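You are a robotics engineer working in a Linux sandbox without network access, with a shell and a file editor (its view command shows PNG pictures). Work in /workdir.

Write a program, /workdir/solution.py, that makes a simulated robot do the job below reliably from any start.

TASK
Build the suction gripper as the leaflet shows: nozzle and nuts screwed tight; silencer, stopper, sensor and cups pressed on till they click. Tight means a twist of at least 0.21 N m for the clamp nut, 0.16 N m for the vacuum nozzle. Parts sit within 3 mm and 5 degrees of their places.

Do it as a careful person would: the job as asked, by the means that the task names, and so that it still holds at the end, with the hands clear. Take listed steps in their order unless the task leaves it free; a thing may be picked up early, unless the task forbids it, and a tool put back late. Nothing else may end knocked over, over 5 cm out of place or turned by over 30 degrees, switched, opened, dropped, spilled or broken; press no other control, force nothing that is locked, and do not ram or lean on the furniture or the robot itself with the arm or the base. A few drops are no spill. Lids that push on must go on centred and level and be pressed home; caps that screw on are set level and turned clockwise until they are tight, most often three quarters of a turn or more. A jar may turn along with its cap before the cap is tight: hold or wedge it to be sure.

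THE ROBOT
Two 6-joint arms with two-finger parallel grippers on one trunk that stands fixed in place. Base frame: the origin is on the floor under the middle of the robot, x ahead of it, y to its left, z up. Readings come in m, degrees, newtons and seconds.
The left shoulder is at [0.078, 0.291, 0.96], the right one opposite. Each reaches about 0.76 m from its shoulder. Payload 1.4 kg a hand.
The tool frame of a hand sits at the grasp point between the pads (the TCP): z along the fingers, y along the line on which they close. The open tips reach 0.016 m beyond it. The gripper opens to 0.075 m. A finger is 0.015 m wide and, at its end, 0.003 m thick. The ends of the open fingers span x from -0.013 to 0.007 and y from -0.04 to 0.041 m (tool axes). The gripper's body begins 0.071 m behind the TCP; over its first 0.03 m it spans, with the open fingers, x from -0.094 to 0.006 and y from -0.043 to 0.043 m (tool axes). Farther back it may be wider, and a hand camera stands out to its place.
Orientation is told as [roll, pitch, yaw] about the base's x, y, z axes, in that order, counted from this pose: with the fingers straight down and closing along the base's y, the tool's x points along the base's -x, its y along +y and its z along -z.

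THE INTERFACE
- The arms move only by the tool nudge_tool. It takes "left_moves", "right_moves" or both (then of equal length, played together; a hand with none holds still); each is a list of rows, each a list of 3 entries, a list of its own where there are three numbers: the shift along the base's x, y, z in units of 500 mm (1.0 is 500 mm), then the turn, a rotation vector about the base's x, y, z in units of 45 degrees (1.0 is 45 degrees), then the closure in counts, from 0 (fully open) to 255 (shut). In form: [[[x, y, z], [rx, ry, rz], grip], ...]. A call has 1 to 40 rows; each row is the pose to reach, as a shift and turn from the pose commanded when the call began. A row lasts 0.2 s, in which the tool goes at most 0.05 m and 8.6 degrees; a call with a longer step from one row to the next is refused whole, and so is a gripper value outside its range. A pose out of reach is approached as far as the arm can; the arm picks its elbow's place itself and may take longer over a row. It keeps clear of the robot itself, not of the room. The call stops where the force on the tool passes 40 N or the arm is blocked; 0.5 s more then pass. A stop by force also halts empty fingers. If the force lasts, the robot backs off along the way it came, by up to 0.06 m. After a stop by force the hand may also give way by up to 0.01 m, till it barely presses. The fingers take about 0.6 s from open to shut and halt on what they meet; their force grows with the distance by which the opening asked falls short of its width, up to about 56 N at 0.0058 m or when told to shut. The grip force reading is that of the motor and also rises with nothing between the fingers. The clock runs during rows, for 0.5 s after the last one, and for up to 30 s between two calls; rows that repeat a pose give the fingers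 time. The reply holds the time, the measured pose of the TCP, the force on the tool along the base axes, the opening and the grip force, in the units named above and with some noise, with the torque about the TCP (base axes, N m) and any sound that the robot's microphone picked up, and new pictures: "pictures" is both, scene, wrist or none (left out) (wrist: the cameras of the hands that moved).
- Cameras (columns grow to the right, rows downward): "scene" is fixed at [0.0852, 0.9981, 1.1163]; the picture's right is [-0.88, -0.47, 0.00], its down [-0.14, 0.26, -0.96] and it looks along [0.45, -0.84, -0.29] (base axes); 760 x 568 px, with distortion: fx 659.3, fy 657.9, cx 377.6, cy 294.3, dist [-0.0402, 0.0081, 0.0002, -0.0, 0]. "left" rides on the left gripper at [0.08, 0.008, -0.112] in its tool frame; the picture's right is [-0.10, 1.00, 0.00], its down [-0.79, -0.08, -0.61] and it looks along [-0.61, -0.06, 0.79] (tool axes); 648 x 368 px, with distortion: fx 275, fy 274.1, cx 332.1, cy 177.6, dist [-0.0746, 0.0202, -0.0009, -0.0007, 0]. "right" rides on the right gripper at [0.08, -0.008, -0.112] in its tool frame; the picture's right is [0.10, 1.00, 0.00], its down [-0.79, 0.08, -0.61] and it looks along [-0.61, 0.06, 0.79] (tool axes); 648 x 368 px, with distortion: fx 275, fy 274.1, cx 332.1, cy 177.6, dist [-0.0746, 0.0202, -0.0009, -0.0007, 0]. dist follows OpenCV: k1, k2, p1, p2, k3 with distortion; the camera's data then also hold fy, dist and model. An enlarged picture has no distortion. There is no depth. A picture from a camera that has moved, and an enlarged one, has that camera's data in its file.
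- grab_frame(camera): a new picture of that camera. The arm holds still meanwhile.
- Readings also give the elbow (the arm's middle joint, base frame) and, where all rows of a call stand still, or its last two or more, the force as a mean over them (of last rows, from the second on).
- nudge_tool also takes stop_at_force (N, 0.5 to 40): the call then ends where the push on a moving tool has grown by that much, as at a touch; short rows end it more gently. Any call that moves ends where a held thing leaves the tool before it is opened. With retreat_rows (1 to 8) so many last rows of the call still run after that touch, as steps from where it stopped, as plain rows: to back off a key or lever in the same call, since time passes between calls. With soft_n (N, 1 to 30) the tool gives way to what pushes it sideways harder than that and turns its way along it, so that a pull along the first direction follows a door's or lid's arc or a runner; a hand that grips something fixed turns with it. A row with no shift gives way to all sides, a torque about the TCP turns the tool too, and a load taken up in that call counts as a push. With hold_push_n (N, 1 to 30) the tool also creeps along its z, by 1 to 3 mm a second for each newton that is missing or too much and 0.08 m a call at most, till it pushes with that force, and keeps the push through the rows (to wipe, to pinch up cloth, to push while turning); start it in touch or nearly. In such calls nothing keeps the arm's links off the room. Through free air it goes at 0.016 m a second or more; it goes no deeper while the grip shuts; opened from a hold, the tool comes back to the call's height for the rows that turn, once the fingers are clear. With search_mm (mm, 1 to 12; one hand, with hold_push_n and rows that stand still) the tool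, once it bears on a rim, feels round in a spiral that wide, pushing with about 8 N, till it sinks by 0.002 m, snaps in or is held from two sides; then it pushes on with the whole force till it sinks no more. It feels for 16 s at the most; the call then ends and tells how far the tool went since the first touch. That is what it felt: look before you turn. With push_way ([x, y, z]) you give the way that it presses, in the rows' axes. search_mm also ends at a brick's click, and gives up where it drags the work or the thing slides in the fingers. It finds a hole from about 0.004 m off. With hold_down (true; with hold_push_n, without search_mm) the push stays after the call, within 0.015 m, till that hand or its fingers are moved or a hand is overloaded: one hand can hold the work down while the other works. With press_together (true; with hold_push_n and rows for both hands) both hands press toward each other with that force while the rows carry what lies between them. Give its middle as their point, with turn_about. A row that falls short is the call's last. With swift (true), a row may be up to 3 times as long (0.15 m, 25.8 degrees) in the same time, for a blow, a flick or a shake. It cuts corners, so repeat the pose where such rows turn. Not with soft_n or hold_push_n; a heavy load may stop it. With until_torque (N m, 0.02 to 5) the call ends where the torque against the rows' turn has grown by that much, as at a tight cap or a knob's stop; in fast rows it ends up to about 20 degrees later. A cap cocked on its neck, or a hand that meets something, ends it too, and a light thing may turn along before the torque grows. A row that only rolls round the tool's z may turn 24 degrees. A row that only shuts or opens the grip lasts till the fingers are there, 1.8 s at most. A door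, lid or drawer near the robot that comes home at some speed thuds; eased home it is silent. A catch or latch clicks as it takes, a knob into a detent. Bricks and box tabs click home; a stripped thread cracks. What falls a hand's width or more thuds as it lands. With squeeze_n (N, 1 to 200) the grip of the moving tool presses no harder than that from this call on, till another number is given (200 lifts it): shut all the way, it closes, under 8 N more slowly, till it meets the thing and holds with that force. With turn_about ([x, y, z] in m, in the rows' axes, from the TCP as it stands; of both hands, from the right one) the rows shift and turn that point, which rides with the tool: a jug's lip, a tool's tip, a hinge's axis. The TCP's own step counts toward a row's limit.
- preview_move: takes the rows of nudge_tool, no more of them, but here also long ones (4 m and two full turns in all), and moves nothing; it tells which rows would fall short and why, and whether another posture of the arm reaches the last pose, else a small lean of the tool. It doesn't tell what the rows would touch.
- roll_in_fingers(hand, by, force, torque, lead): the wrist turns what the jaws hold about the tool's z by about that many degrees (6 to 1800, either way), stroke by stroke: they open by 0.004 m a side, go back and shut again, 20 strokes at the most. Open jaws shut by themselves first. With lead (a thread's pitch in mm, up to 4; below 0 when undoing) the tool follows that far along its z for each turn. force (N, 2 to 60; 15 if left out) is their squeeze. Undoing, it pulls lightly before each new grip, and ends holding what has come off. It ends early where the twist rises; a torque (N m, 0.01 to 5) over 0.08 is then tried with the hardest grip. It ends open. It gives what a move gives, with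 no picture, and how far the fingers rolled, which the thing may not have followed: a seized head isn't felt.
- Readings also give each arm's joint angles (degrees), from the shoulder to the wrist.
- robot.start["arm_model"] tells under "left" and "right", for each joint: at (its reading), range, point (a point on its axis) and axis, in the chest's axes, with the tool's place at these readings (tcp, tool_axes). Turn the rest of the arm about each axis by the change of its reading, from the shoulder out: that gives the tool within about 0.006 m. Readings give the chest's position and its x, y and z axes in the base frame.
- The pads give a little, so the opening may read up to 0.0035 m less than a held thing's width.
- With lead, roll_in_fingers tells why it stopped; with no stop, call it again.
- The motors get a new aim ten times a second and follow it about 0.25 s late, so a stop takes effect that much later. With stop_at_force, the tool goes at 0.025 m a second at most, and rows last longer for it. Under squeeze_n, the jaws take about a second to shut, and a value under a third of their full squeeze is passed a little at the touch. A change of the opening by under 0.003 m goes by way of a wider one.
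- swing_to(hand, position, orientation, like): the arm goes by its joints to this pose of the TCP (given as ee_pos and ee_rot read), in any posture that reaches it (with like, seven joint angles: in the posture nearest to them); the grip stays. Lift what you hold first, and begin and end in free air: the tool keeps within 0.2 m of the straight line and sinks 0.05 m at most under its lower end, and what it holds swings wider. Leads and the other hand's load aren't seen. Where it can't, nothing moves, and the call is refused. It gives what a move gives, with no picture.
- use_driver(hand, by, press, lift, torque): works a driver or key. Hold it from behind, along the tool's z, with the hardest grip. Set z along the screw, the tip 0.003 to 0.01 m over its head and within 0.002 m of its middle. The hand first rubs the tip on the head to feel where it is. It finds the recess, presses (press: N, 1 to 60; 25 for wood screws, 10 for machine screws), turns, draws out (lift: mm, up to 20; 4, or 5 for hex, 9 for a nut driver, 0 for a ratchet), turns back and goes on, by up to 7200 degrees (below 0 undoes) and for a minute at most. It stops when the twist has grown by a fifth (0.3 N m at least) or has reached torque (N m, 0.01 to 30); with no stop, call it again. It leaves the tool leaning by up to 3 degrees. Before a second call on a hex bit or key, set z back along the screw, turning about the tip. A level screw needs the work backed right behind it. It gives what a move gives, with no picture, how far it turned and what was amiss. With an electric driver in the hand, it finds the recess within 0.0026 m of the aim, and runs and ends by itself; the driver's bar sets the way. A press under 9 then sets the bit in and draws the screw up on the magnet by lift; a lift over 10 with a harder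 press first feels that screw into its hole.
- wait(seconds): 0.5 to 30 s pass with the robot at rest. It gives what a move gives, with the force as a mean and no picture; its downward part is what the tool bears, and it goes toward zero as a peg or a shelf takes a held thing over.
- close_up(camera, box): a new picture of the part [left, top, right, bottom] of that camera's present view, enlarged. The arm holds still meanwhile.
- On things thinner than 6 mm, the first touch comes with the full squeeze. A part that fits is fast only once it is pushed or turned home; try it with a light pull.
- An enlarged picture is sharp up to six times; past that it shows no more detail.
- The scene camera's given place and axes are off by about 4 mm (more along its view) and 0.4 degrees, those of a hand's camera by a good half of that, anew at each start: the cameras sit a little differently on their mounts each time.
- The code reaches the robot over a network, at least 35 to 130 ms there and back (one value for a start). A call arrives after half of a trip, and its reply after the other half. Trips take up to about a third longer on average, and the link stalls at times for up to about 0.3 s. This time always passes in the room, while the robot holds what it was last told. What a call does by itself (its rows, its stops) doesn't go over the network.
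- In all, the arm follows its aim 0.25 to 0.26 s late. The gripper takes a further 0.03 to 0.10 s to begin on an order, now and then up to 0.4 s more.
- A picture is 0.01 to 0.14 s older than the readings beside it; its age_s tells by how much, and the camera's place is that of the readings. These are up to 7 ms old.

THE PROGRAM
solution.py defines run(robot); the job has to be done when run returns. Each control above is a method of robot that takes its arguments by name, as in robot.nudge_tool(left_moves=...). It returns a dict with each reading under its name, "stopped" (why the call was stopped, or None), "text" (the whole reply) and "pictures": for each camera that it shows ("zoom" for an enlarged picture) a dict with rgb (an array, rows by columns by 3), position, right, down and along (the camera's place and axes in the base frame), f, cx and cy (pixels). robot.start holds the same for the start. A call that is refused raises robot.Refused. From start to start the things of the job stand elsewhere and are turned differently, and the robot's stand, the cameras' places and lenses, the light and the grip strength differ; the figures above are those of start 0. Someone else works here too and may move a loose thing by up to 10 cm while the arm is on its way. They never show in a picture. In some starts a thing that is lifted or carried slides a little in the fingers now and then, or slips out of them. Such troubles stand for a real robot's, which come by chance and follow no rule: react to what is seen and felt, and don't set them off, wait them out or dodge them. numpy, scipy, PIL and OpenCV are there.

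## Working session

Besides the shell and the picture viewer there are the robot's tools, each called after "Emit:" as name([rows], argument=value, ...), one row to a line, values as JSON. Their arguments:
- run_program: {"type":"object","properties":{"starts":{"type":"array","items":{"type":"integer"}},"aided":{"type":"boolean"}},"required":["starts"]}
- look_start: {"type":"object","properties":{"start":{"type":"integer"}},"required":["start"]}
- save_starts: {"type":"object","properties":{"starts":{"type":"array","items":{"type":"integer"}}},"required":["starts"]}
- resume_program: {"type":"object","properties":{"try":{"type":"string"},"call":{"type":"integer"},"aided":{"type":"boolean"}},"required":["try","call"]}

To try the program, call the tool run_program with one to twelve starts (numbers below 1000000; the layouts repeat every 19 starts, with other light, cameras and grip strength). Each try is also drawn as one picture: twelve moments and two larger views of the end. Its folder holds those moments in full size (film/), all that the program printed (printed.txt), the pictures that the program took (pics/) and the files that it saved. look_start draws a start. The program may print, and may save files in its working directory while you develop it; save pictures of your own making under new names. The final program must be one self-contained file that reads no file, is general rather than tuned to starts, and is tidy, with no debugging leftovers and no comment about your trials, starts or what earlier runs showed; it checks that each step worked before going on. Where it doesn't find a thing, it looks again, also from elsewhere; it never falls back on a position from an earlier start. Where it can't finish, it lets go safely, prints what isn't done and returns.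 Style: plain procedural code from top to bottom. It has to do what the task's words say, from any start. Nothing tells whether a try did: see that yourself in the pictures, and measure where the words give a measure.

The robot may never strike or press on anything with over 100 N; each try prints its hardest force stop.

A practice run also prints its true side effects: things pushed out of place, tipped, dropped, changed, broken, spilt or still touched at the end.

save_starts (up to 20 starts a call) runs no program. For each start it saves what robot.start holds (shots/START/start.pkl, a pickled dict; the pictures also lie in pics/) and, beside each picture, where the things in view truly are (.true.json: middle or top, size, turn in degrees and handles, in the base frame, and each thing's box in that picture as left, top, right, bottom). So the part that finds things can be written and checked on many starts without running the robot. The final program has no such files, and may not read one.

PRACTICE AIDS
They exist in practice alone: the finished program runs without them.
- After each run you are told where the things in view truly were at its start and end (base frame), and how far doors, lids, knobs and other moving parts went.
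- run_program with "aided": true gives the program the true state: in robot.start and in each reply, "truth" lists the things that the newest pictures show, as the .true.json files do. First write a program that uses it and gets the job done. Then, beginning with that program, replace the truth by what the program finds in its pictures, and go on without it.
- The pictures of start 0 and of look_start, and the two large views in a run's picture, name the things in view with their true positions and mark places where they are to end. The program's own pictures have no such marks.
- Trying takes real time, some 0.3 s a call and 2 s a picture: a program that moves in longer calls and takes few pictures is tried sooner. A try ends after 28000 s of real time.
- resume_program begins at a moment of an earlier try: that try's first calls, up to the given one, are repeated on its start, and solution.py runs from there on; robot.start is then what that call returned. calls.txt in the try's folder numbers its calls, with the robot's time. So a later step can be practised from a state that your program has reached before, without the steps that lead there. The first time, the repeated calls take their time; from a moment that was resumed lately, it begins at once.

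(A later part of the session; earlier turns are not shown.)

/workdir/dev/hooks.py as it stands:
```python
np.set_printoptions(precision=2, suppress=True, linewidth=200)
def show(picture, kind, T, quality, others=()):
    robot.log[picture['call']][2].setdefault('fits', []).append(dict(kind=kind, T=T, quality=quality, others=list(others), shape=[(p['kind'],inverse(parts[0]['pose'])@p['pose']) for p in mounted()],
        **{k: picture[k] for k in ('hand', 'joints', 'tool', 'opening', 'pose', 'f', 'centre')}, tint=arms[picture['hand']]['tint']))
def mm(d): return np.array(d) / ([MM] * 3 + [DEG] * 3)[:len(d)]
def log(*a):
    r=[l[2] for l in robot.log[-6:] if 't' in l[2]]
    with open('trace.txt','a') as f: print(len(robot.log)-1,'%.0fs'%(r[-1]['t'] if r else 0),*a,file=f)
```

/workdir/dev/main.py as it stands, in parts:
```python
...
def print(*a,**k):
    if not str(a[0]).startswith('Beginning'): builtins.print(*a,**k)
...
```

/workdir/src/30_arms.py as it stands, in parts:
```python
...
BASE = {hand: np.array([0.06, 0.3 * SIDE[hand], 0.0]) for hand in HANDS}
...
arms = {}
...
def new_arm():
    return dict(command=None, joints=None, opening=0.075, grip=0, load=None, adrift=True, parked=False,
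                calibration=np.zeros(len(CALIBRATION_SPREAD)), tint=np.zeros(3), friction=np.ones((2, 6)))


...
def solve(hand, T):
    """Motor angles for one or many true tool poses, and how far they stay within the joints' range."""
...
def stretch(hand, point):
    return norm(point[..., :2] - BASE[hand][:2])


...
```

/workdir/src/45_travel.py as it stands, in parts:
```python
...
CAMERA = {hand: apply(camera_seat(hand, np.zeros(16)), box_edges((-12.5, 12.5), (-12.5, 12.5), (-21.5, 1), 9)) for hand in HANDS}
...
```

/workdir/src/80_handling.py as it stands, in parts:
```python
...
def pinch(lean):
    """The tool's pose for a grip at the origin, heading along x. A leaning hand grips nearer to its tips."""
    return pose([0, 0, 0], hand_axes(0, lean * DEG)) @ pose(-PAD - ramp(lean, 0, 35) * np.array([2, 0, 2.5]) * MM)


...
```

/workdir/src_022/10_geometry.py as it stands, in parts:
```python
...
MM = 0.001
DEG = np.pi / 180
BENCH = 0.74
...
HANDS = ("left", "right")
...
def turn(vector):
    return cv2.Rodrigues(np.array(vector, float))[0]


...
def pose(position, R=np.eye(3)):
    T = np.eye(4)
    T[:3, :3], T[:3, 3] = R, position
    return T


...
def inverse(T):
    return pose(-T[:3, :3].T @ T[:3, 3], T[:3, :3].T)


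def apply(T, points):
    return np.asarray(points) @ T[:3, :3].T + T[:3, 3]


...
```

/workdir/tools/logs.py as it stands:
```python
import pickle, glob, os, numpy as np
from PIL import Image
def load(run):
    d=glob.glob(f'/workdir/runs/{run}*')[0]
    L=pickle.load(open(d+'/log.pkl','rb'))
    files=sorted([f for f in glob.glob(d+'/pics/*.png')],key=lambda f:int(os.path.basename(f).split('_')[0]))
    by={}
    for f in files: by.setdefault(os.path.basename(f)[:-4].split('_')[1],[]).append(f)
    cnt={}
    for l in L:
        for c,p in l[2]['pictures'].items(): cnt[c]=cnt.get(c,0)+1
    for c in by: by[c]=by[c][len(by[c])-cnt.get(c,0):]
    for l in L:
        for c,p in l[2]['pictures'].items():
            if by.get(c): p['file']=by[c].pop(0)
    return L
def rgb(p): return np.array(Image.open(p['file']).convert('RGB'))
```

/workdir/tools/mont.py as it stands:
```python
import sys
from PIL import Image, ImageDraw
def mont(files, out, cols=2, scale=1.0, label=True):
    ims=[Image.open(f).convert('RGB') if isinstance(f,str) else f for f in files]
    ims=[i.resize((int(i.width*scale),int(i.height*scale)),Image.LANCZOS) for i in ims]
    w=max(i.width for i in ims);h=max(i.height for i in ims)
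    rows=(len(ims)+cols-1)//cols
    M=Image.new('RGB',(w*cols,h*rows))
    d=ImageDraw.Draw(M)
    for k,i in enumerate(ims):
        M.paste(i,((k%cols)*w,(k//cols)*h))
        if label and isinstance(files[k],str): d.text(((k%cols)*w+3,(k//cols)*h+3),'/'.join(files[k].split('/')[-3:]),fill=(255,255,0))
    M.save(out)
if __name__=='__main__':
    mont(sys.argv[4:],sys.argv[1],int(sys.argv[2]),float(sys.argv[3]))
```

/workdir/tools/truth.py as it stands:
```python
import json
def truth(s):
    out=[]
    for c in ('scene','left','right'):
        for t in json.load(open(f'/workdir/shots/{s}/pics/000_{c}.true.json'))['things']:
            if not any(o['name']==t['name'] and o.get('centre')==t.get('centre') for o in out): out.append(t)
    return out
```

```bash
cd /workdir && cat src/90_assembly.py src/95_job.py
```

```text
# ---------------------------------------------------------------- the leaflet's steps

def new_step(kind, x, y, z, yaw, depth, host=0):
    """A part's seat (mm, degrees) on the part of the host step, and how far it goes on from the first touch."""
    return dict(kind=kind, seat=flat_pose(x * MM, y * MM, z * MM, yaw * DEG), depth=depth * MM, host=host, part=None, done=False)


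ARM_KINDS = ("long", "long", "short", "short")
STEPS = ([new_step("hub", 0, 0, 0, 0, 0), new_step("nozzle", 0, 0, PLATE, 0, 11)]
         + [new_step(kind, x, y, PLATE, yaw, 26.3) for kind, (x, y, yaw) in zip(ARM_KINDS, STUDS)]
         + [new_step("nut", x, y, PLATE + ARM_THICK, 0, 11.5) for x, y, _ in STUDS]
         + [new_step("silencer", 0, 0, PLATE + 26, 0, 6.5), new_step("stopper", 0, RING_Y, 2, 0, 9), new_step("sensor", 0, -RING_Y, 2, 0, 9)]
         + [new_step("cup", POST[kind], 0, 30, 0, 8, host=2 + k) for k, kind in enumerate(ARM_KINDS)])
TIGHT = {"nozzle": 0.16, "nut": 0.21}
PRESSED = ("silencer", "stopper", "sensor", "cup")
# How high a threaded part rests before it is turned, and how far it goes down in a turn.
THREAD = {"nozzle": 6.2 * MM, "nut": 7.5 * MM}
PITCH = {"nozzle": 1.5 * MM, "nut": 1.25 * MM}
OUTSPREAD = np.vstack([COARSE["hub"]] + [apply(step["seat"], COARSE[step["kind"]]) for step in STEPS[2:6]])


def host_of(step):
    return STEPS[step["host"]]["part"]


def seat_of(step):
    return host_of(step)["pose"] @ step["seat"]


def footprint(points, step=0.014):
    return points[np.unique(np.floor(points[:, :2] / step), axis=0, return_index=True)[1]]


def hub_way(goal):
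    start = parts[0]["pose"]
    return np.array([nudged(start, difference(goal, start) * share) for share in np.linspace(0, 1, 11)])


def hub_strain(stands):
    """How far hub poses are from letting an upright hand work at every stud; zero where they do with room to spare."""
    strain = np.zeros(len(stands))
    for step in STEPS[1:6]:
        seats = stands @ step["seat"]
        stud, end = seats[:, :3, 3], (seats @ pose([POST.get(step["kind"], 0) * MM, 0, 0]))[:, :3, 3]
        strain += np.min([ramp(np.abs(stretch(hand, stud) - 0.35), 0.1, 0.125) for hand in HANDS], axis=0) ** 2
        strain += np.min([ramp(stretch(hand, end), 0.54, 0.6) for hand in HANDS], axis=0) ** 2
        strain += ramp(stud[:, 0], 0.31, 0.28) ** 2 + ramp(end[:, 0], 0.26, 0.22) ** 2
        if step["kind"] in POST:
            rooms = [solve(hand, seats @ flat_pose(0.018, 0, 0.05, yaw) @ pinch(0))[1] for hand in HANDS for yaw in (0, np.pi)]
            strain += ramp(np.max(rooms, axis=0), 8 * DEG, 0) ** 2
    return strain


def choose_stand():
    """The pose for the hub that suits the work and is reached with the least shifting of it and of other parts."""
    here = parts[0]["pose"]
    places = here[:2, 3] + lattice(np.arange(-16, 8), np.arange(-16, 17)) * 0.02
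    yaws = np.arange(-90, 91, 15) * DEG
    stands = flat_poses(places, yaw_of(here) + yaws)
    strain = hub_strain(stands)
    shift = norm(stands[:, :2, 3] - here[:2, 3]) + 0.06 * np.abs(np.tile(yaws, len(places)))
    cost = 5 * strain + 100 * (strain >= 1) + 6 * shift + 1.5 * (shift > MM)
    cost += 100 * (room_at(apply_each(stands, footprint(OUTSPREAD, 0.025))).min(1) < 0.012)
    loose = [part for part in parts[1:] if part["state"] == "loose"]
    best = (np.inf, here, [], apply(here, footprint(OUTSPREAD))[:, :2])
    for k in np.argsort(cost)[:900]:
        if cost[k] >= best[0]:
            break
        swept = apply_each(hub_way(stands[k]), footprint(COARSE["hub"]))
        area = np.vstack([*swept[1:], apply(stands[k], footprint(OUTSPREAD))])[:, :2]
        tree = cKDTree(area)
        in_way = [part for part in loose if tree.query(apply(part["pose"], COARSE[part["kind"]][::3])[:, :2])[0].min() < 0.022]
        total = cost[k] + len(in_way) + 100 * (room_at(swept[2:]).min() < 0.008)
        if total < best[0]:
            best = (total, stands[k], in_way, area)
    log("stand", best[1][:2, 3], "%.0f cost %.1f" % (yaw_of(best[1]) / DEG, best[0]), [part["kind"] for part in best[2]])  #dbg
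    return best[1:]


def slide_hub(goal):
    """Takes the hub by its middle stud, or by the tight nozzle, and slides it as far toward the goal as one grip allows."""
    hub, way, tree, options = parts[0], hub_way(goal), obstacles(parts[0], *mounted()), []
    points = np.vstack([apply(inverse(hub["pose"]) @ part["pose"], FINE[part["kind"]]) for part in [hub] + mounted()])
    studs = cKDTree(apply(hub["pose"], points[(points[:, 2] > 0.014) & (norm(points[:, :2]) > 0.02)]))
    level, width = (0.023, 0.027) if STEPS[1]["part"] else (0.021, 0.01)
    for hand in HANDS:
        for lean in range(0, 50, 7):
            holds = pose(UP * level) @ TURNS @ pinch(lean)
            costs = effort(hand, way[:, None] @ holds, width + 0.014, tree)
            costs[0] += effort(hand, way[0] @ holds, width + 0.014, studs)
            for hold, column in zip(holds, np.maximum.accumulate(costs).T):
                count = np.isfinite(column).sum()
                if count > 1:
                    cost = column[count - 1] + lean / 10 - 2 * count
                    options.append(dict(hand=hand, hold=inverse(hold), opening=width + 0.014, width=width, cost=cost, count=count))
    if not options:
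        raise Trouble("no hand can take the hub")
    grasp = min(options, key=lambda option: option["cost"])
    hand = grasp["hand"]
    pick_up(hub, grasp)
    path = solve(hand, hub_way(goal)[:grasp["count"]] @ inverse(grasp["hold"]))[0]
    follow(hand, path, 0.3, free=False, push=-2)
    follow(hand, [2 * path[-1] - arms[hand]["joints"]], 0.2, free=False, push=-2)
    release_hub(hand)
    log("  slid", grasp["count"], mm(difference(hub["pose"], goal)))  #dbg


def release_hub(hand):
    T = tool_pose(hand) @ parts[0]["in hand"]
    let_go(hand, "loose", flat_pose(*T[:2, 3], BENCH, yaw_of(T)))
    look_over(hand, parts[0])


def set_up_hub():
    """Brings the hub within reach of upright hands and clears the room that the gripper will take."""
    for _ in range(6):
        goal, in_way, bench["reserved"] = choose_stand()
        for part in sorted(in_way, key=lambda part: part["pose"][0, 3]):
            bring(part, [(hand, heading) for hand in HANDS for heading in (0, np.pi)])
        if norm(difference(goal, parts[0]["pose"])) < 0.01:
            return
        slide_hub(goal)
    raise Trouble("the hub does not come to its place")


def approach(step, hand, hold, width, tree, lenient=False):
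    """The easiest turn of a held part about its seat, and its cost."""
    turns = TURNS[:1] if step["kind"] in POST else TURNS
    poses = seat_of(step) @ turns @ inverse(hold)
    room = solve(hand, pose(UP * (step["depth"] + 0.008)) @ poses)[1] + 4 * DEG * lenient
    cost = effort(hand, pose(UP * 2 * MM) @ poses, width + 7 * MM, tree, lenient) + np.where(room > DEG, 4 * ramp(room, 14 * DEG, 0), np.inf)
    return turns[cost.argmin()], cost.min()


def fetch(steps):
    """Picks up a part for one of these like steps, after standing it somewhere handier if need be."""
    kind = steps[0]["kind"]
    for _ in range(6):
        loose = [part for part in parts if part["kind"] == kind and part["state"] == "loose"]
        if not loose:
            parts[1:] = mounted()
            raise Trouble("no %s is to be seen" % kind)
        options = []
        for part in loose:
            tree = obstacles(part)
            for grasp in grasps(part, EASY_LEANS) if upright(part["pose"]) else []:
                if grasp["rank"] == 0:
                    options += [(grasp["cost"] + approach(step, grasp["hand"], grasp["hold"], grasp["width"], tree)[1], step, part, grasp)
                                for step in steps]
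        cost, step, part, grasp = min(options, key=lambda option: option[0], default=(np.inf, None, None, None))
        if np.isfinite(cost):
            pick_up(part, grasp)
            return step, grasp["hand"]
        step, part = min(((step, part) for step in steps for part in loose), key=lambda pair: norm((seat_of(pair[0]) - pair[1]["pose"])[:3, 3]))
        along, height, width, _ = GRIPS[kind][0]
        tree = obstacles(part)
        takers = [(hand, heading) for hand in HANDS for heading in (0, np.pi) for lean in (0, 14, 21)
                  if np.isfinite(approach(step, hand, inverse(flat_pose(along * MM, 0, height * MM, heading) @ pinch(lean)), width * MM, tree)[1])]
        if not takers:
            raise Trouble("no hand reaches the seat of the %s" % kind)
        bring(part, set(takers))
    raise Trouble("the %s can't be brought to hand" % kind)


def wiggle(hand, goal, point, radius, force):
    """Stirs the tool about the goal while it bears down, so that a part which hangs on an edge slips on."""
    rows = []
    for k in range(19):
        swing = radius * np.sin(k * np.pi / 18) ** 0.5 * np.array([np.cos(k), np.sin(k), 0])
        q = solve(hand, nudged(goal, np.r_[swing, swing[1] * 3, -swing[0] * 3, radius * 8 * np.sin(k * np.pi / 6)]))[0]
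        rows.append(q + lead(hand, q, 0) + force * bearing_down(hand, q, point))
    play(hand, rows)


def look_round_seat(hand, step, spread):
    """The hub's pose by a close look round a seat, and how well it fits."""
    hub = parts[0]
    picture = snap(hand, seat_of(step)[:3, 3], 0.11)
    found, quality = refine(picture, "assembly", hub["pose"], hub["pose"], spread, others=in_the_way(hand, hub), slack=3.5 * MM)
    show(picture, "assembly", found, quality, in_the_way(hand, hub))  #dbg
    log("  aim %.2f" % quality, mm(difference(found @ inverse(hub["pose"]) @ seat_of(step), seat_of(step))))  #dbg
    return found, quality


def aim_at(hand, step):
    """Sets right what little a seat's place may be off."""
    found, quality = look_round_seat(hand, step, [1.5 * MM, 1.5 * MM, 0.15 * MM, 0.1 * DEG, 0.1 * DEG, 0.4 * DEG])
    if quality > 0.3:
        level = flat_pose(0, 0, 0, yaw_of(found))
        relocate(parts[0], shifted(level, ((found - level) @ inverse(parts[0]["pose"]) @ seat_of(step))[:3, 3]))


def is_on_thread(hand, step, reading):
    """The arm bends more than its motors read, so the camera helps to tell a nut that is down on the thread from one on the stud's end."""
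    found, quality = look_round_seat(hand, step, [2 * MM, 2 * MM, 4 * MM, 0.5 * DEG, 0.5 * DEG, 0.5 * DEG])
    seen = look_at_load(hand) and quality > 0.3
    T = inverse(found @ step["seat"]) @ tool_pose(hand) @ arms[hand]["load"]["in hand"]
    log("  thread", T[:3, 3] / MM, "%.1f" % (np.arccos(T[2, 2]) / DEG))  #dbg
    return seen and norm(T[:2, 3]) < 4 * MM and (T[2, 3] + reading) / 2 < 7.9 * MM


def set_on(hand, step):
    """Lowers the held part onto its stud or into its hole, as far as it goes without force."""
    arm, kind, depth = arms[hand], step["kind"], step["depth"]
    part, rest, offset = arm["load"], THREAD.get(kind, MM), np.zeros(3)

    def goal(rise):
        return shifted(seat_of(step), UP * rise + offset) @ spin @ inverse(part["in hand"])

    def height():
        log("  at", mm(difference(tool_pose(hand) @ part["in hand"], seat_of(step) @ spin)))  #dbg
        return (tool_pose(hand) @ part["in hand"] - seat_of(step))[2, 3] - offset[2]

    def check_grip():
        seen = look_at_load(hand)
        best, cost = approach(step, hand, part["in hand"], part["width"] - 2 * MM, obstacles(), lenient=True)
        if not seen or not np.isfinite(cost):
            raise Trouble("the %s sits badly between the fingers" % kind)
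        return best

    def dip():
        """Only the shoulder moves for the last few millimetres, so that stiction can't throw the part off its way."""
        shoulder = np.eye(6)[1]
        for _ in range(2):
            aim_at(hand, step)
            way = jacobian(hand, arm["joints"], apply(goal(depth), point))[:3, 1]
            settle(hand, shifted(goal(depth), way / way[2] * 4.5 * MM), point, 0.25 * MM, 1.5 * MM, way=way)
        log("  from", offset / MM); height()  #dbg
        q = arm["joints"]
        play(hand, [q + shoulder * sunk * MM / -way[2] + lead(hand, q, shoulder) for sunk in (1, 2.5, 4, 5, 6, 7, 9, 11, 12)])

    spin = check_grip()
    travel(hand, above(hand, goal(depth), 0.025))
    for attempt in range(1, 10):
        glide(hand, goal(depth + 0.006), 0.25)
        check_grip()
        point = part["in hand"][:3, 3]
        dip()
        early = np.clip(height() - depth, -7 * MM, 6 * MM)
        if early > -2 * MM:
            wiggle(hand, goal(depth - 0.003), point, 0.006, 4)
        if height() < depth - 2 * MM:
            glide(hand, goal(rest - 0.004), 0.15, free=False)
            for radius, force in ((0.004, 4), (0.006, 5), (0.008, 6)):
                if height() > max(rest, 2.3 * MM) and not clicked():
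                    wiggle(hand, goal(rest), point, radius, force)
            is_down = height() < rest + (3 if kind in PRESSED else 2) * MM or clicked()
            if is_down and (kind not in THREAD or is_on_thread(hand, step, height())):
                return goal(0)
            is_on_end = kind in POST and height() > depth + early - 2.5 * MM
            early = early + MM if is_on_end else 0
        # The camera is least sure along its line of sight, and the height of the touch tells how far it was out.
        # Further tries also spread over a widening spiral.
        sight = tool_pose(hand)[:3, :3] @ (point - camera_seat(hand, arm["calibration"])[:3, 3])
        offset = sight / sight[2] * (offset[2] + early) + turn(UP * 2.4 * attempt)[0] * np.sqrt(attempt - 1) * 0.9 * MM
        relax(hand)
    raise Trouble("the %s does not go on" % kind)


def clicked():
    return any("snap" in sound or "click" in sound for sound in sounds)


def click_home(hand, goal):
    part = arms[hand]["load"]
    for force in (4, 8, 11, 14, 18, 22, 26):
        if not clicked():
            press(hand, goal, part["in hand"][:3, 3], [force - 2, force, force])
            log("  press", force, mm(difference(tool_pose(hand), goal)))  #dbg
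    if not clicked():
        relax(hand)
        raise Trouble("the %s did not click" % part["kind"])


def inspect(hand, step):
    """Measures a part that has been put on, from where the hub has just been observed: how high it sits, and an arm's turn."""
    part, kind, T = step["part"], step["kind"], step["part"]["pose"]
    picture = snap(hand, apply(T, middle_of(kind)), size_of(kind) + 0.03)
    prior = shifted(seat_of(step), UP * (T - seat_of(step))[2, 3])
    spread = [0.3 * MM, 0.3 * MM, (3 if kind in TIGHT else 0.3) * MM, 0.1 * DEG, 0.1 * DEG, 3 * DEG]
    found, quality = refine(picture, kind, T, prior, spread, others=in_the_way(hand, part), slack=4 * MM)
    show(picture, kind, found, quality, standing(part))  #dbg
    log("  inspect %s %.2f" % (kind, quality), mm(difference(found, seat_of(step))))  #dbg
    if quality > 0.3 and kind not in PRESSED:
        relocate(part, found if kind in POST else shifted(prior, UP * (found - prior)[2, 3]))
    return quality > 0.3


def confirm(step):
    """Makes sure by sight that a part is on its seat."""
    hand = nearer_hand(seat_of(step)[:3, 3])
    look_over(hand, parts[0])
    for roll in (60, -60, None):
        if inspect(hand, step):
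            return
        if roll:
            travel(hand, viewpoint(hand, seat_of(step)[:3, 3], 0.22, 0, roll))
            observe(hand, parts[0], 0.012)
    step["part"]["state"] = "lost"
    step.update(part=None, done=False)
    raise Trouble("the %s is not on its seat" % step["kind"])


def screw_tight(step):
    """Runs a nut down in quick, lightly gripped strokes until it is nearly home. Then turns it on bit by bit, bearing down
    so that the bench holds the hub, while the roll joint's lag behind its aim measures the twist."""
    part, kind = step["part"], step["kind"]
    _, level, width, _ = GRIPS[kind][0]
    hand = min(HANDS, key=lambda hand: abs(stretch(hand, seat_of(step)[:3, 3]) - 0.34))
    arm = arms[hand]

    def rise():
        return np.clip((part["pose"] - seat_of(step))[2, 3], 0, THREAD[kind])

    def at(angle):
        stud = seat_of(step)[:3, 3]
        return flat_pose(*stud[:2], stud[2] + rise() + (level + 0.5) * MM, bearing(hand, stud) + angle * DEG) @ pinch(0)

    def arc(start, end):
        return solve(hand, np.array([at(angle) for angle in np.linspace(start, end, int(abs(end - start) / 8) + 2)[1:]]))[0]

    def look():
        if not (observe(hand, parts[0], 0.012) and inspect(hand, step)):
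            raise Trouble("the %s is not where it was" % kind)

    def tighten():
        """One firm stroke. Gives the angle reached and whether the twist has stayed well over what is asked."""
        angle, twists, tight = 100, [0, 0], False
        set_grip(hand, 0)
        press(hand, at(angle), PAD, [5, 10, 15, 20])
        while angle > -98 and not tight:
            turn_by = 7 if max(twists[-2:]) < 0.16 and angle < 95 else 3
            q = arc(angle, angle - turn_by)[-1]
            play(hand, [q + lead(hand, q, 0) + 20 * bearing_down(hand, q, PAD)] * 2)
            twists.append((arm["joints"] - arm["command"] + lead(hand, q, -1))[5] * STIFFNESS[5])
            angle -= turn_by
            tight = min(twists[-2:]) > TIGHT[kind] + 0.16 or twists[-1] > 0.5
        log("  twists", np.array(twists[2:]))  #dbg
        relax(hand)
        return angle, tight

    park(OTHER[hand])
    set_grip(hand, (width + 12) * MM)
    travel(hand, above(hand, at(100), 0.035))
    look()
    glide(hand, at(100), 0.3)
    rises = [np.inf, np.inf]
    for _ in range(22):
        look()
        rises.append(rise())
        settle(hand, at(100), PAD, 0.9 * MM, 1.3 * MM, 1.2 * DEG)
        free_turn = min(200, 360 * (min(rises) / PITCH[kind] - 0.6))
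        if free_turn < 50 or rises[-3] - rises[-1] < 0.3 * MM:
            angle, tight = tighten()
        else:
            angle, tight = 100 - free_turn, False
            set_grip(hand, 0, 9)
            follow(hand, arc(100, angle), free=False, push=3 if rise() > THREAD[kind] - MM else 1)
        set_grip(hand, (width + 12) * MM)
        if tight and rise() < 2.2 * MM:
            relocate(part, seat_of(step))
            step["done"] = True
            return withdraw(hand)
        follow(hand, arc(angle, 100))
    raise Trouble("the %s does not come tight" % kind)


def mount(kind):
    """Does one of the open steps for this kind of part."""
    steps = [step for step in STEPS if step["kind"] == kind and not step["done"]]
    step = next((step for step in steps if step["part"]), None)
    if step is None:
        step, hand = fetch(steps)
        look_over(hand, parts[0])
        if step["host"]:
            inspect(hand, STEPS[step["host"]])
        sounds.clear()
        try:
            goal = set_on(hand, step)
            if kind in PRESSED:
                click_home(hand, goal)
        except Trouble:
            if not (kind in PRESSED and clicked()):
                raise
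        step["part"] = arms[hand]["load"]
        let_go(hand, "mounted", shifted(seat_of(step), UP * THREAD.get(kind, 0)))
    confirm(step)
    if kind in TIGHT:
        screw_tight(step)
    step["done"] = True


# ---------------------------------------------------------------- the job

def wake_up():
    blank = np.zeros(MAP.shape[:2], np.uint8)
    bench.update(bare=blank.copy(), seen=blank.copy(), relief=blank, stands=[])
    parts[:] = [dict(kind="hub", pose=flat_pose(0.5, 0.1), state="lost")]
    sightings.clear()
    for step in STEPS:
        step.update(part=None, done=False)
    STEPS[0].update(part=parts[0], done=True)
    relocate(parts[0], parts[0]["pose"])
    for hand in HANDS:
        arms[hand] = new_arm()
        balance_white(hand)
    take_readings(robot.start)
    for hand in HANDS:
        anchor(hand, np.clip(arms[hand]["joints"], LOWEST, HIGHEST))
        sight_fingers(hand)


def free_hand(hand):
    """After a mishap: puts back what the hand still holds, or notes where it was lost."""
    arm, part = arms[hand], arms[hand]["load"]
    if part is parts[0]:
        return release_hub(hand)
    if part:
        set_grip(hand, 0)
        if is_holding(hand):
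            withdraw(hand)
            return put_down(hand, part["pose"])
        part.update(state="lost", pose=tool_pose(hand) @ part["in hand"])
        arm["load"] = None
    if tool_pose(hand)[2, 3] < SAFE:
        if is_holding(hand) and arm["grip"] == 255:
            set_grip(hand, arm["opening"] + 0.013)
        withdraw(hand)


def take_stock(attempt):
    """Frees the hands, finds all that is not known to be anywhere, and readies the hub."""
    for hand in HANDS:
        free_hand(hand)
    hub = parts[0]
    tour = [(hand, x + 0.04 * np.sin(attempt), y + 0.05 * np.sin(2 * attempt), roll + 40 * np.sin(4 * attempt)) for hand, x, y, roll in TOUR]
    if hub["state"] == "lost":
        relocate(hub, find_hub((views_round(hub["pose"][:3, 3]) if bench["stands"] else []) + tour))
        hub["state"] = "loose"
        bench["stands"].append(np.r_[hub["pose"][:2, 3], yaw_of(hub["pose"])])
    for hand in HANDS:
        if good_sightings(hand) < 6:
            study_hub(hand)
    gone = [part for part in parts if part["state"] == "lost"]
    parts[:] = [part for part in parts if part["state"] != "lost"]
    for part in gone:
        survey(views_round(part["pose"][:3, 3]))
    if any(missing(kind) for kind in NEEDED):
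        survey(tour[::-1], last_resort=True)
        log("missing", {kind: missing(kind) for kind in NEEDED if missing(kind)})  #dbg
        checkpoint("survey")  #dbg
    set_up_hub()


def open_steps():
    return [step["kind"] for step in STEPS if not step["done"]]


def build():
    setbacks = 0
    while open_steps() and setbacks < 16:
        try:
            take_stock(setbacks)
            while open_steps():
                checkpoint(str(17 - len(open_steps())))  #dbg
                mount(open_steps()[0])
                setbacks = 0
        except (Trouble, robot.Refused) as trouble:
            print("Beginning again:", trouble)
            log("TROUBLE", trouble)  #dbg
            setbacks += 1


def run(the_robot):
    global robot
    robot = the_robot
    wake_up()
    build()
    for action in (free_hand, free_hand, park):
        for hand in HANDS:
            try:
                action(hand)
            except (Trouble, robot.Refused) as trouble:
                print("While clearing the hands:", trouble)
    print("Not done: " + ", ".join(open_steps()) if open_steps() else "The suction gripper is built.")
```

```bash
cd /workdir && head -c 600 shots/12/pics/000_scene.true.json; echo; python3 - <<'E'
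import cv2,numpy as np
a=cv2.imread('shots/12/pics/000_scene.png');b=cv2.imread('shots/13/pics/000_scene.png')
cv2.imwrite('/tmp/m.png',np.hstack([a,b]))
E
```

```text
{"time_s": 0.0, "things": [{"name": "hub plate", "centre": [0.515, 0.256, 0.759], "size": [0.218, 0.157, 0.038], "yaw": -90.0, "tilt": 0, "foot_top_z": [0.74, 0.778], "box": [263, 324, 401, 409]}, {"name": "long arm", "centre": [0.622, 0.561, 0.76], "size": [0.12, 0.026, 0.04], "yaw": -10.0, "tilt": 0, "foot_top_z": [0.74, 0.78], "box": [112, 450, 234, 515]}, {"name": "long arm", "centre": [0.402, 0.574, 0.76], "size": [0.12, 0.026, 0.04], "yaw": -28.0, "tilt": 0, "foot_top_z": [0.74, 0.78], "box": [352, 463, 478, 551]}, {"name": "short arm", "centre": [0.454, 0.487, 0.76], "size": [0.09, 0.02
```

View /tmp/m.png

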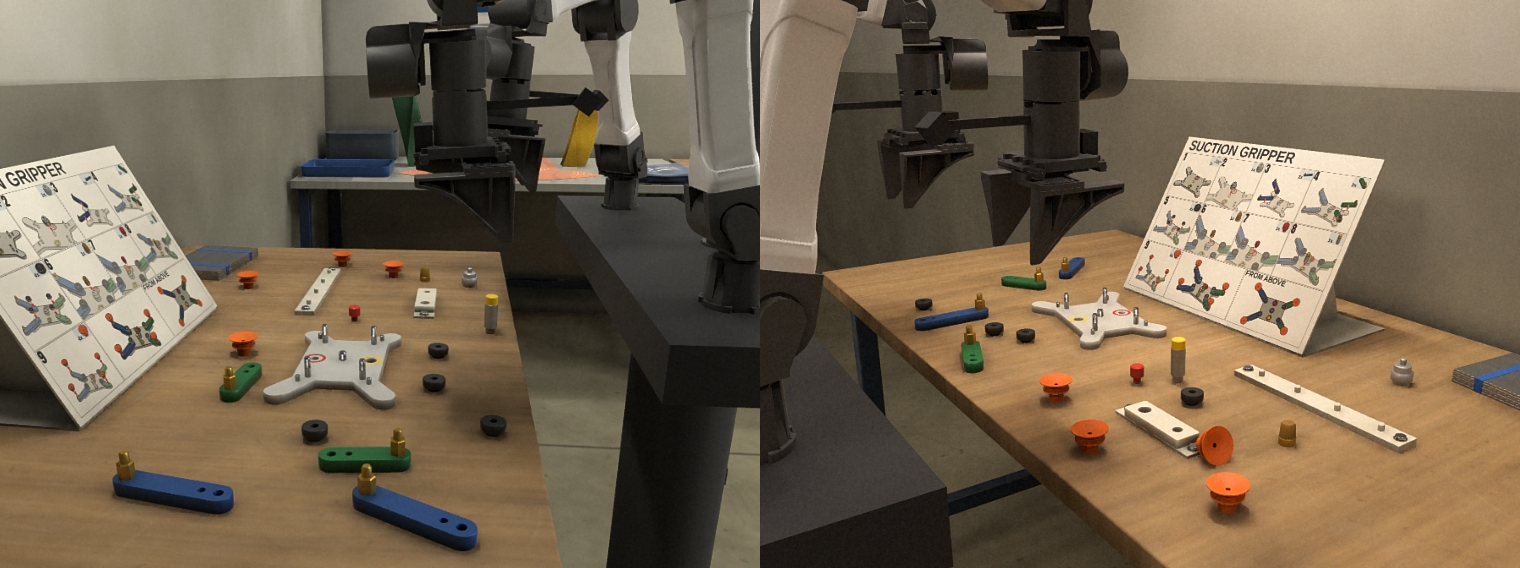

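```bash
cd /workdir && python3 - <<'E'
import json,glob,numpy as np
for s in range(19):
    seen={}
    for f in glob.glob(f'shots/{s}/pics/*.true.json'):
        for t in json.load(open(f))['things']:
            if 'centre' in t: seen[t['name'],tuple(t['centre'])]=t
    out=[]
    for (n,p),t in seen.items():
        r=min(np.hypot(p[0]-.06,p[1]-y) for y in (.3,-.3))
        if r>0.62 and max(t['size'])<0.13: out.append((round(r,3),n,p[:2],t['tilt']))
    print(s,sorted(out)[::-1])
E
cat tools/mock.py; cat tools/why.py; cat tools/env.py | head -30
```

```text
0 [(np.float64(0.632), 'vacuum nozzle', (0.661, 0.103), 0)]
1 [(np.float64(0.676), 'long arm', (0.732, 0.371), 0), (np.float64(0.656), 'vacuum nozzle', (0.658, -0.031), 0)]
2 [(np.float64(0.634), 'suction cup', (0.657, -0.086), 0), (np.float64(0.626), 'suction cup', (0.679, -0.204), 0)]
3 []
4 [(np.float64(0.68), 'long arm', (0.712, 0.494), 0), (np.float64(0.675), 'vacuum nozzle', (0.689, -0.055), 0), (np.float64(0.641), 'suction cup', (0.68, -0.136), 0), (np.float64(0.64), 'suction cup', (0.7, -0.297), 0)]
5 [(np.float64(0.637), 'long arm', (0.692, 0.378), 0)]
6 []
7 [(np.float64(0.701), 'silencer', (0.717, -0.056), 0), (np.float64(0.678), 'long arm', (0.737, 0.327), 0)]
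8 []
9 [(np.float64(0.657), 'silencer', (0.695, -0.133), 0), (np.float64(0.657), 'long arm', (0.671, 0.542), 0)]
10 [(np.float64(0.691), 'suction cup', (0.746, -0.215), 0)]
11 [(np.float64(0.691), 'suction cup', (0.751, -0.293), 0)]
12 [(np.float64(0.715), 'suction cup', (0.743, -0.09), 0)]
13 [(np.float64(0.744), 'vacuum nozzle', (0.803, -0.344), 0), (np.float64(0.681), 'long arm', (0.737, 0.369), 0)]
14 [(np.float64(0.683), 'vacuum nozzle', (0.743, -0.316), 0)]
15 []
16 [(np.float64(0.698), 'short arm', (0.757, 0.341), 0), (np.float64(0.645), 'suction cup', (0.691, -0.434), 0)]
17 [(np.float64(0.637), 'long arm', (0.69, 0.204), 0)]
18 []
# mock.py run state : runs the planner offline with perfect motion and vision
exec(open('/workdir/tools/env.py').read())
run_,name=sys.argv[1:3]
L=load_log(run_); setup(L); load_state(run_,name)
if run_=='017':
    parts[:]=[p for p in parts if p.get('quality',1)>.62]; blank=np.zeros(MAP.shape[:2],np.uint8); bench.update(bare=blank.copy(),seen=blank.copy(),relief=blank)
    J={h:arms[h]['joints'] for h in HANDS}; pics=[pic_at(L,i) for i,l in enumerate(L) if l[2].get('overview')]
    for p in pics: bench['bare']|=(plan_view(p,'wood',0)[0]>.5).astype('u1')
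    chart_bench(pics); STEPS[0].update(part=parts[0],done=True)
    for s in sightings: s['miss']=1
    for p in parts:
        if p['kind']=='nozzle': p['pose']=flat_pose(.803,-.344)
LAG=LAG*0; LAG_PER_BURDEN=LAG_PER_BURDEN*0; TIGHT={k:-1 for k in TIGHT}
for h in HANDS: arms[h]['command']=arms[h]['joints']
robot.Refused=type('R',(Exception,),{}); worst=[1,'']
def play(hand,commands,**o):
    a=arms[hand]; a['parked']=False
    a['command']=a['joints']=np.array(commands[-1]); a['opening']=.02 if a['grip']==255 else .075*(1-a['grip']/255)
def anchor(h,q): arms[h].update(command=q,joints=q,adrift=False)
def snap(*a): return dict(call=0,pose=tool_pose(a[0]))
def show(*a): pass
def refine(p,k,T,*a,**kw):
    return (shifted(T,-UP*5*MM) if k in TIGHT and sys._getframe(1).f_code.co_name=='inspect' else T),.9
def locate(p,k,G,*a,**kw): return G[0],.9
def press(*a): sounds.append('snap')
def search(p,k,G,*a): return G
def is_on_thread(*a): return True
t0=time.time()
def log(*a):
    if not str(a[0]).startswith(' '): print('%3.0f'%(time.time()-t0),*a)
exec(os.environ.get('PRE',''))
build(); print(open_steps()); map_image().save('/tmp/m.png')
# why.py run state kind [PRE] : why no grasp
exec(open('/workdir/tools/env.py').read())
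L=load_log(sys.argv[1]); setup(L); load_state(*sys.argv[1:3])
exec(os.environ.get('PRE',''))
for part in [p for p in parts if p['kind']==sys.argv[3] and p['state']=='loose']:
    tree=obstacles(part); print(part['pose'][:3,3],part['pose'][:3,2]); P=np.array([pinch(l) for l in LEANS])
    for frames,width,rank in grip_frames(part['kind'],part['pose'],True):
        for hand in HANDS:
            poses=(frames@P[:,None]).reshape(-1,4,4); lean=np.repeat(LEANS,len(frames)); room=solve(hand,poses)[1]; f=np.vstack([finger_cloud(width+.007),CAMERA[hand]])
            body=apply_each(poses,BODY)[...,2].min(1)-BENCH; tips=apply_each(poses,f)[...,2].min(1)-BENCH
            g=np.min([clearance(pose(UP*r)@poses,f,tree) for r in(0,.012,.025)],0); b=clearance(poses,BODY,tree,.03)
            m=np.array([room/DEG,body/MM-3,tips/MM-1,g/MM-2,b/MM-10]); k=m.min(0).argmax()
            if m.min(0).max()>-9: print(hand,'rank',rank,'lean',lean[k],'room body tips gap bodygap',m[:,k].round(1))
import os; os.environ['OMP_NUM_THREADS']=os.environ['OPENBLAS_NUM_THREADS']='1'
import sys,types,time; sys.path[:0]=['/workdir/tools','/workdir/dev']
from logs import load as load_log, rgb as read_rgb, pickle, glob, Image
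from mont import mont
from truth import truth
for f in sorted(glob.glob('/workdir/src/*.py'))+['/workdir/dev/hooks.py']: exec(compile(open(f).read(),f,'exec'))
KIND={'hub plate':'hub','long arm':'long','short arm':'short','clamp nut':'nut','suction cup':'cup','vacuum nozzle':'nozzle','silencer':'silencer','sheet sensor':'sensor','blanking stopper':'stopper'}
def true_pose(t):
    k=KIND[t['name']]; T=flat_pose(*t['centre'][:2],yaw=t['yaw']*DEG)
    return k,T@pose([{'hub':.0065,'long':-.047,'short':-.032}.get(k,0),0,0])
def setup(L):
    global robot
    st=dict(L[0][2]); st['pictures']={c:dict(p,rgb=read_rgb(p)) for c,p in st['pictures'].items()}
    robot=types.SimpleNamespace(start=st,log=[[0,0,{}]],note=lambda **k:0)
    for h in HANDS: arms[h]=new_arm(); balance_white(h)
def pic_at(L,i):
    for j in range(i,-1,-1):
        if 'left_ee_pos' in L[j][2]: take_readings(L[j][2]); break
    h=L[i][1]['camera'];p=L[i][2]['pictures']['zoom']
    return develop(h,dict(p,rgb=read_rgb(p)),arms[h]['joints'],arms[h]['opening'])
def pic_of_fit(l,f):
    im=read_rgb(l[2]['pictures']['zoom']); p={k:f[k] for k in ('hand','joints','tool','opening','pose','f','centre')}
    p.update(rgb=im,image=16*np.sqrt(cv2.GaussianBlur(im.astype('f4'),(0,0),.7)+4),tone=tones(im)-f['tint'],call=0); p['mask']=hand_mask(p); return p
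def overlay(pic,things,k=1,text='',others=(),mask=False):
    im=cv2.resize((255*(pic['rgb']/255.)**.75).astype('u1'),None,fx=k,fy=k,interpolation=cv2.INTER_AREA if k<1 else cv2.INTER_CUBIC)
    for kind,T in things:
        for u in (visible_edges(pic,kind,T,others)[1]+.5)*k-.5: cv2.circle(im,tuple(np.rint(u).astype(int)),0 if kind=='hub' or k<.9 else 1,(0,255,255),-1)
    if mask: cv2.drawContours(im,[(c*k).astype('i4') for c in cv2.findContours(pic['mask'],0,2)[0]],-1,(255,0,255))
    cv2.putText(im,text,(3,12),0,.45,(255,255,255),3);cv2.putText(im,text,(3,12),0,.45,(0,0,160))
    return Image.fromarray(im)
```

```bash
cd /workdir && cat src/70_survey.py; grep -h "pick\|FAR\|width" runs/025_start4[59]/trace.txt | cut -c1-150
```

```text
# ---------------------------------------------------------------- finding things on the bench

NEEDED = {"long": 2, "short": 2, "cup": 4, "sensor": 1, "stopper": 1, "silencer": 1, "nut": 4, "nozzle": 1}
# What gives each part away from afar: a patch's colour, its radius, and its height when standing or lying (mm).
PATCHES = {"long": ("blue", 11, [11]), "short": ("green", 11, [11]), "cup": ("orange", 17, [20]), "sensor": ("yellow", 9, [53, 9]),
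           "stopper": ("red", 9, [16]), "silencer": ("brass", 9, [14]), "nut": ("black", 12, [11]), "nozzle": ("white", 12, [16])}
# Places to look at, for the left hand and mirrored for the right, with the hand's roll.
OVERVIEWS = [(0.5, 0.1, 0), (0.64, 0.2, 0), (0.6, 0.42, -60), (0.31, 0.42, 0), (0.47, 0.45, 70), (0.31, 0.12, 0)]
TOUR = [(hand, x, y * SIDE[hand], roll * SIDE[hand]) for hand in HANDS for x, y, roll in OVERVIEWS]


def disc(radius):
    size = 2 * round(radius / CELL) + 1
    return cv2.getStructuringElement(cv2.MORPH_ELLIPSE, (size, size))


def blurred(layer, radius):
    return cv2.filter2D(layer.astype(np.float32), -1, disc(radius) / disc(radius).sum())


def overview(hand, x, y, roll):
    park(OTHER[hand])
    if arms[hand]["grip"] < 250:
        set_grip(hand, MM)
    travel(hand, viewpoint(hand, np.array([x, y, BENCH]), 0.34, -5, roll, SAFE + 0.03), SAFE + 0.02)
    return snap(hand)


def plan_view(picture, colour, height):
    """How well each cell of the map, at that height over the bench, shows a colour, and whether it is in view."""
    uv = project(picture, np.dstack([MAP, np.full(MAP.shape[:2], BENCH + height)]))
    in_view = in_frame(picture, uv) & (sample(picture["mask"], uv) == 0) & (norm(MAP - picture["pose"][:2, 3]) < 0.5)
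    return sample(likeness(picture["tone"], colour).astype(np.float32), uv) * in_view, in_view


def chart_bench(pictures):
    """Maps the bench's outline and what is fixed on it: all that is neither bare wood nor a known part."""
    top, under = np.zeros_like(bench["bare"]), np.zeros_like(bench["bare"])
    for kind, T in standing():
        under[cells_of(apply(T, FINE[kind]))] = 1
        for picture in pictures:
            hull = cv2.convexHull(np.clip(project(picture, apply(T, FINE[kind])), -999, 1999).astype(np.int32))
            cv2.fillConvexPoly(picture["mask"], hull, 2)
    bench["bare"] |= cv2.dilate(under, disc(0.004))
    for picture in pictures:
        bench["seen"] |= plan_view(picture, "any", 0)[1]
    rims = cv2.findContours(cv2.morphologyEx(bench["bare"], cv2.MORPH_OPEN, disc(0.016)), cv2.RETR_EXTERNAL, cv2.CHAIN_APPROX_SIMPLE)[0]
    if not rims:
        raise Trouble("the bench is not to be seen")
    cv2.fillConvexPoly(top, cv2.convexHull(max(rims, key=cv2.contourArea)), 1)
    fixed = cv2.morphologyEx(cv2.erode(top, disc(0.01)) & bench["seen"] & ~bench["bare"], cv2.MORPH_OPEN, disc(0.006))
    # Narrow things are low racks. A broad one may be the leaflet, which rises steeply from its near edge.
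    broad = cv2.morphologyEx(cv2.morphologyEx(fixed, cv2.MORPH_CLOSE, disc(0.008)), cv2.MORPH_OPEN, np.ones((30, 60), np.uint8))
    height = np.minimum(2.2 * CELL * np.cumsum(np.maximum.accumulate(broad), axis=0), 0.28)
    every = np.s_[::2, ::2]
    tops = np.dstack([MAP, BENCH + 0.016 + height])[every][(fixed[every] + height[every] > 0) & (height[every] < 0.2)]
    bench.update(fixtures=np.vstack([tops, tops - UP * 0.01]), relief=np.maximum(cv2.dilate(height, disc(0.016)) - 0.06, 0),
                 room=cv2.distanceTransform(top & cv2.morphologyEx(bench["bare"], cv2.MORPH_CLOSE, disc(0.006)), cv2.DIST_L2, 5) * CELL)


def patches(pictures, kind):
    """The places where a round patch of the part's colour stands out from the wood, clearest first."""
    colour, radius, heights = PATCHES[kind]
    found = []
    for height in heights:
        shown, in_view = np.sum([plan_view(picture, colour, height * MM) for picture in pictures], axis=0)
        shown /= np.maximum(in_view, 1)
        score = (blurred(shown, radius * MM) - blurred(shown, 2.5 * radius * MM)) * (blurred(bench["bare"], 0.04) > 0.52)
        peaks = (score > 0.12) & (score >= cv2.dilate(score, disc(2 * radius * MM)))
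        blobs, _, middles = cv2.connectedComponentsWithStats((score > 0.12).astype(np.uint8))[1:]
        places = middles[blobs[peaks], ::-1] * CELL + MAP[0, 0] if kind in POST else MAP[peaks]
        found += [(value, np.r_[place, BENCH + height * MM]) for value, place in zip(score[peaks], places)]
    log("patches", kind, np.sort([value for value, _ in found])[::-1][:12])  #dbg
    return [place for _, place in sorted(found, key=lambda item: -item[0])[:14]]


def resting(kind, R):
    """The pose of a part that is turned that way and rests on the origin's level."""
    return pose(-UP * (FINE[kind] @ R[2]).min(), R)


def ways_to_rest(kind):
    """Standing, on its side or on its head, each with the turns on the bench that look different."""
    if kind in POST:
        tilts = [([0, 0, 0], TURNS), ([90, 0, 0], TURNS), ([-90, 0, 0], TURNS)]
    else:
        tilts = [([0, 0, 0], TURNS[:1]), ([0, 180, 0], TURNS[:1]), ([0, 66 if kind == "cup" else 90, 0], TURNS)]
    return [turns @ resting(kind, turn(np.array(tilt) * DEG)) for tilt, turns in tilts]


def is_near(point, things, distance):
    return any(norm(apply(T, COARSE[kind])[:, :2] - point[:2]).min() < distance for kind, T in things)


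def floors_at(point):
    """The heights on which a loose part may rest there: the bench, the hub plate, or an arm on the hub."""
    arms_on = [(part["kind"], part["pose"]) for part in mounted() if part["kind"] in POST]
    present = [True, is_near(point, standing()[:1], 0.015), is_near(point, arms_on, 0.025)]
    return BENCH + np.array([0, PLATE, PLATE + ARM_THICK])[present] * MM


def identify(kind, patch):
    """Looks closely at a patch and tries the part there in each way that it can rest. Gives the best pose and how well it fits."""
    hand = nearer_hand(patch)
    park(OTHER[hand])
    travel(hand, viewpoint(hand, patch, 0.27 if kind in POST else 0.22))
    mark = np.array([POST.get(kind, 0) / 2, 0, PATCHES[kind][2][0]]) * MM
    picture = snap(hand, patch, size_of(kind) * 1.5 + 0.055)
    best = (None, -1.0)
    for floor in floors_at(patch):
        for k, rests in enumerate(ways_to_rest(kind)):
            place = on_ray(picture, project(picture, patch), np.r_[patch[:2], floor + apply(rests[0], mark)[2]], 0.1)
            guesses = [shifted(rest, place - apply(rest, mark)) for rest in rests]
            T, quality = locate(picture, kind, guesses, 0.03 + mark[0], 2 * MM, (0.5, 3, 8)[k] * DEG, standing(), tries=4)
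            best = max(best, (T, quality - 0.05 * (k > 0) - 0.03 * (floor > BENCH)), key=lambda item: item[1])
    log("  try", kind, patch, "%.2f" % best[1], "" if upright(best[0]) else "tilt %.0f" % (np.arccos(best[0][2, 2]) / DEG))  #dbg
    return best


def missing(kind):
    return NEEDED[kind] - sum(part["kind"] == kind and part["state"] != "lost" for part in parts)


def survey(views, last_resort=False):
    """Looks over the bench from these views, then closely at what may be a missing part."""
    pictures = [overview(*view) for view in views]
    for p in pictures: robot.log[p["call"]][2]["overview"] = True  #dbg
    for picture in pictures:
        bench["bare"] |= cv2.morphologyEx((plan_view(picture, "wood", 0)[0] > 0.5).astype(np.uint8), cv2.MORPH_OPEN, disc(0.006))

    for kind in filter(missing, NEEDED):
        doubtful = []
        for patch in sorted(patches(pictures, kind), key=lambda patch: is_near(patch, standing(), 0.01)):
            known = standing(parts[0], *[part for part in mounted() if part["kind"] in POST and part["kind"] != kind])
            if missing(kind) and not is_near(patch, known, 0.007):
                T, quality = identify(kind, patch)
                if quality > 0.62 and not is_near(apply(T, middle_of(kind)), known, 0.007):
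                    parts.append(dict(kind=kind, pose=T, state="loose"))
                elif quality > 0.42 and last_resort and PATCHES[kind][0] in HUES:
                    doubtful.append((quality, T))
        for _, T in sorted(doubtful, key=lambda item: -item[0]):
            if missing(kind) and not is_near(apply(T, middle_of(kind)), standing(), 0.01):
                parts.append(dict(kind=kind, pose=T, state="loose"))
    chart_bench(pictures)


def views_round(place):
    return [(nearer_hand(place), min(place[0], 0.66), place[1], roll) for roll in (-70, 0, 70)]


def find_hub(views):
    """Knows the hub by its red and its yellow ring."""
    for view in views:
        picture = overview(*view)
        centres = []
        for colour in ("red", "yellow"):
            rings = cv2.dilate((plan_view(picture, colour, PLATE * MM)[0] > 0.15).astype(np.uint8), disc(0.01))
            centres.append(cv2.connectedComponentsWithStats(rings)[3][1:, ::-1] * CELL + MAP[0, 0])
        for red, yellow in ((red, yellow) for red in centres[0] for yellow in centres[1]):
            if abs(norm(red - yellow) - 2 * RING_Y * MM) < 0.016:
                T = flat_pose(*(red + yellow) / 2, BENCH, np.arctan2(yellow[0] - red[0], red[1] - yellow[1]))
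                found, quality = measure_hub(view[0], T, rough=True)[1:]
                if quality > 0.55:
                    return flat_pose(*found[:2, 3], BENCH, yaw_of(found))
    raise Trouble("the hub plate is not to be seen")
107 243s FAR silencer 0.697
107 243s pick silencer [ 0.71 -0.05  0.74] {'hand': 'right', 'lean': 56, 'rank': 1} 8.4
121 266s   width 14.8 [ 0.19  0.36  0.79 -0.18 -0.28 -0.07]
130 282s FAR long 0.672
130 282s pick long [0.69 0.35 0.74] {'hand': 'left', 'lean': 44, 'rank': 0} 5.1
142 306s   width 25.1 [ 0.12  0.79  1.   -0.42 -0.25 -0.27]
151 321s FAR sensor 0.604
151 321s pick sensor [ 0.62 -0.08  0.74] {'hand': 'right', 'lean': 35, 'rank': 0} 4.1
163 350s   width 17.5 [ 0.38  1.11  0.99 -0.21 -0.46 -0.11]
109 264s FAR cup 0.686
109 264s pick cup [ 0.75 -0.3   0.74] {'hand': 'right', 'lean': 54, 'rank': 0} 6.2
118 278s   width 38.2 [-0.76 -0.35 -0.71  0.13  0.08  0.13]
128 294s FAR nozzle 0.581
128 294s pick nozzle [ 0.64 -0.34  0.74] {'hand': 'right', 'lean': 28, 'rank': 0} 3.4
137 316s   width 26.7 [-0.79 -0.    0.58 -0.   -0.42  0.12]
146 332s FAR cup 0.536
146 332s pick cup [ 0.54 -0.06  0.74] {'hand': 'right', 'lean': 21, 'rank': 0} 2.7
155 353s   width 38.7 [ 0.44 -0.65  0.93  0.39 -0.37 -0.  ]
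```

```bash
cd /workdir && cat > /tmp/r.py <<'E'
exec(open('/workdir/tools/env.py').read())
for h in HANDS: arms[h]=new_arm()
h='right'
for L0 in (-20,-30,-36,-40):
  hold=inverse(pose([90*MM,0,9.5*MM])@pinch(L0))
  for s in (0,10,15,20,25,30,35):
    r=np.arange(.6,.9,.001)
    P=np.array([pose(BASE[h]+[x,0,BENCH+6*MM],turn([0,-(90+s)*DEG,0]))@pose([12.75*MM,0,-14*MM])@inverse(hold) for x in r])
    q,room=solve(h,P)
    k=np.flatnonzero(q[:,2]>40*DEG).max(); k2=np.flatnonzero(q[:,2]>34*DEG).max()
    cam=apply(P[k],CAMERA[h])
    print(L0,s,'%.3f %.3f'%(r[k],r[k2]),'cam z %.0f r %.3f'%((cam[:,2].min()-BENCH)/MM,stretch(h,cam[cam[:,2].argmin()])),(q[k]/DEG).round(0))
E
python3 /tmp/r.py
```

```text
-20 0 0.737 0.742 cam z 55 r 0.583 [ 0. 75. 40. -6. -0.  0.]
-20 10 0.773 0.778 cam z 28 r 0.613 [  0.  80.  40. -21.  -0.   0.]
-20 15 0.787 0.792 cam z 14 r 0.626 [  0.  82.  40. -28.  -0.   0.]
-20 20 0.797 0.803 cam z -0 r 0.636 [  0.  85.  41. -36.  -0.   0.]
-20 25 0.804 0.810 cam z -14 r 0.644 [  0.  88.  41. -44.  -0.   0.]
-20 30 0.808 0.813 cam z -28 r 0.650 [  0.  91.  40. -52.  -0.   0.]
-20 35 0.807 0.813 cam z -42 r 0.653 [  0.  94.  40. -60.  -0.   0.]
-30 0 0.709 0.714 cam z 84 r 0.549 [ 0. 71. 40.  8. -0.  0.]
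-30 10 0.755 0.760 cam z 55 r 0.583 [ 0. 75. 40. -6. -0.  0.]
-30 15 0.774 0.779 cam z 40 r 0.599 [  0.  77.  40. -14.  -0.   0.]
-30 20 0.790 0.796 cam z 24 r 0.613 [  0.  80.  41. -21.  -0.   0.]
-30 25 0.803 0.809 cam z 9 r 0.625 [  0.  83.  41. -29.  -0.   0.]
-30 30 0.813 0.818 cam z -7 r 0.635 [  0.  86.  40. -37.  -0.   0.]
-30 35 0.819 0.824 cam z -22 r 0.643 [  0.  89.  40. -45.  -0.   0.]
-36 0 0.689 0.694 cam z 101 r 0.527 [ 0. 69. 40. 16. -0.  0.]
-36 10 0.739 0.745 cam z 72 r 0.563 [ 0. 72. 41.  2. -0.  0.]
-36 15 0.761 0.767 cam z 56 r 0.580 [ 0. 75. 41. -5. -0.  0.]
-36 20 0.781 0.786 cam z 40 r 0.596 [  0.  77.  40. -12.  -0.   0.]
-36 25 0.797 0.803 cam z 24 r 0.610 [  0.  80.  41. -20.  -0.   0.]
-36 30 0.810 0.816 cam z 7 r 0.622 [  0.  83.  41. -28.  -0.   0.]
-36 35 0.820 0.825 cam z -9 r 0.633 [  0.  86.  40. -36.  -0.   0.]
-40 0 0.674 0.679 cam z 112 r 0.534 [ 0. 67. 40. 22. -0.  0.]
-40 10 0.727 0.732 cam z 83 r 0.549 [ 0. 71. 40.  8. -0.  0.]
-40 15 0.751 0.756 cam z 67 r 0.567 [ 0. 73. 40.  1. -0.  0.]
-40 20 0.772 0.778 cam z 51 r 0.583 [ 0. 75. 41. -7. -0.  0.]
-40 25 0.791 0.796 cam z 34 r 0.599 [  0.  78.  40. -14.  -0.   0.]
-40 30 0.806 0.812 cam z 17 r 0.612 [  0.  81.  41. -22.  -0.   0.]
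-40 35 0.818 0.824 cam z 0 r 0.624 [  0.  84.  41. -30.  -0.   0.]
```

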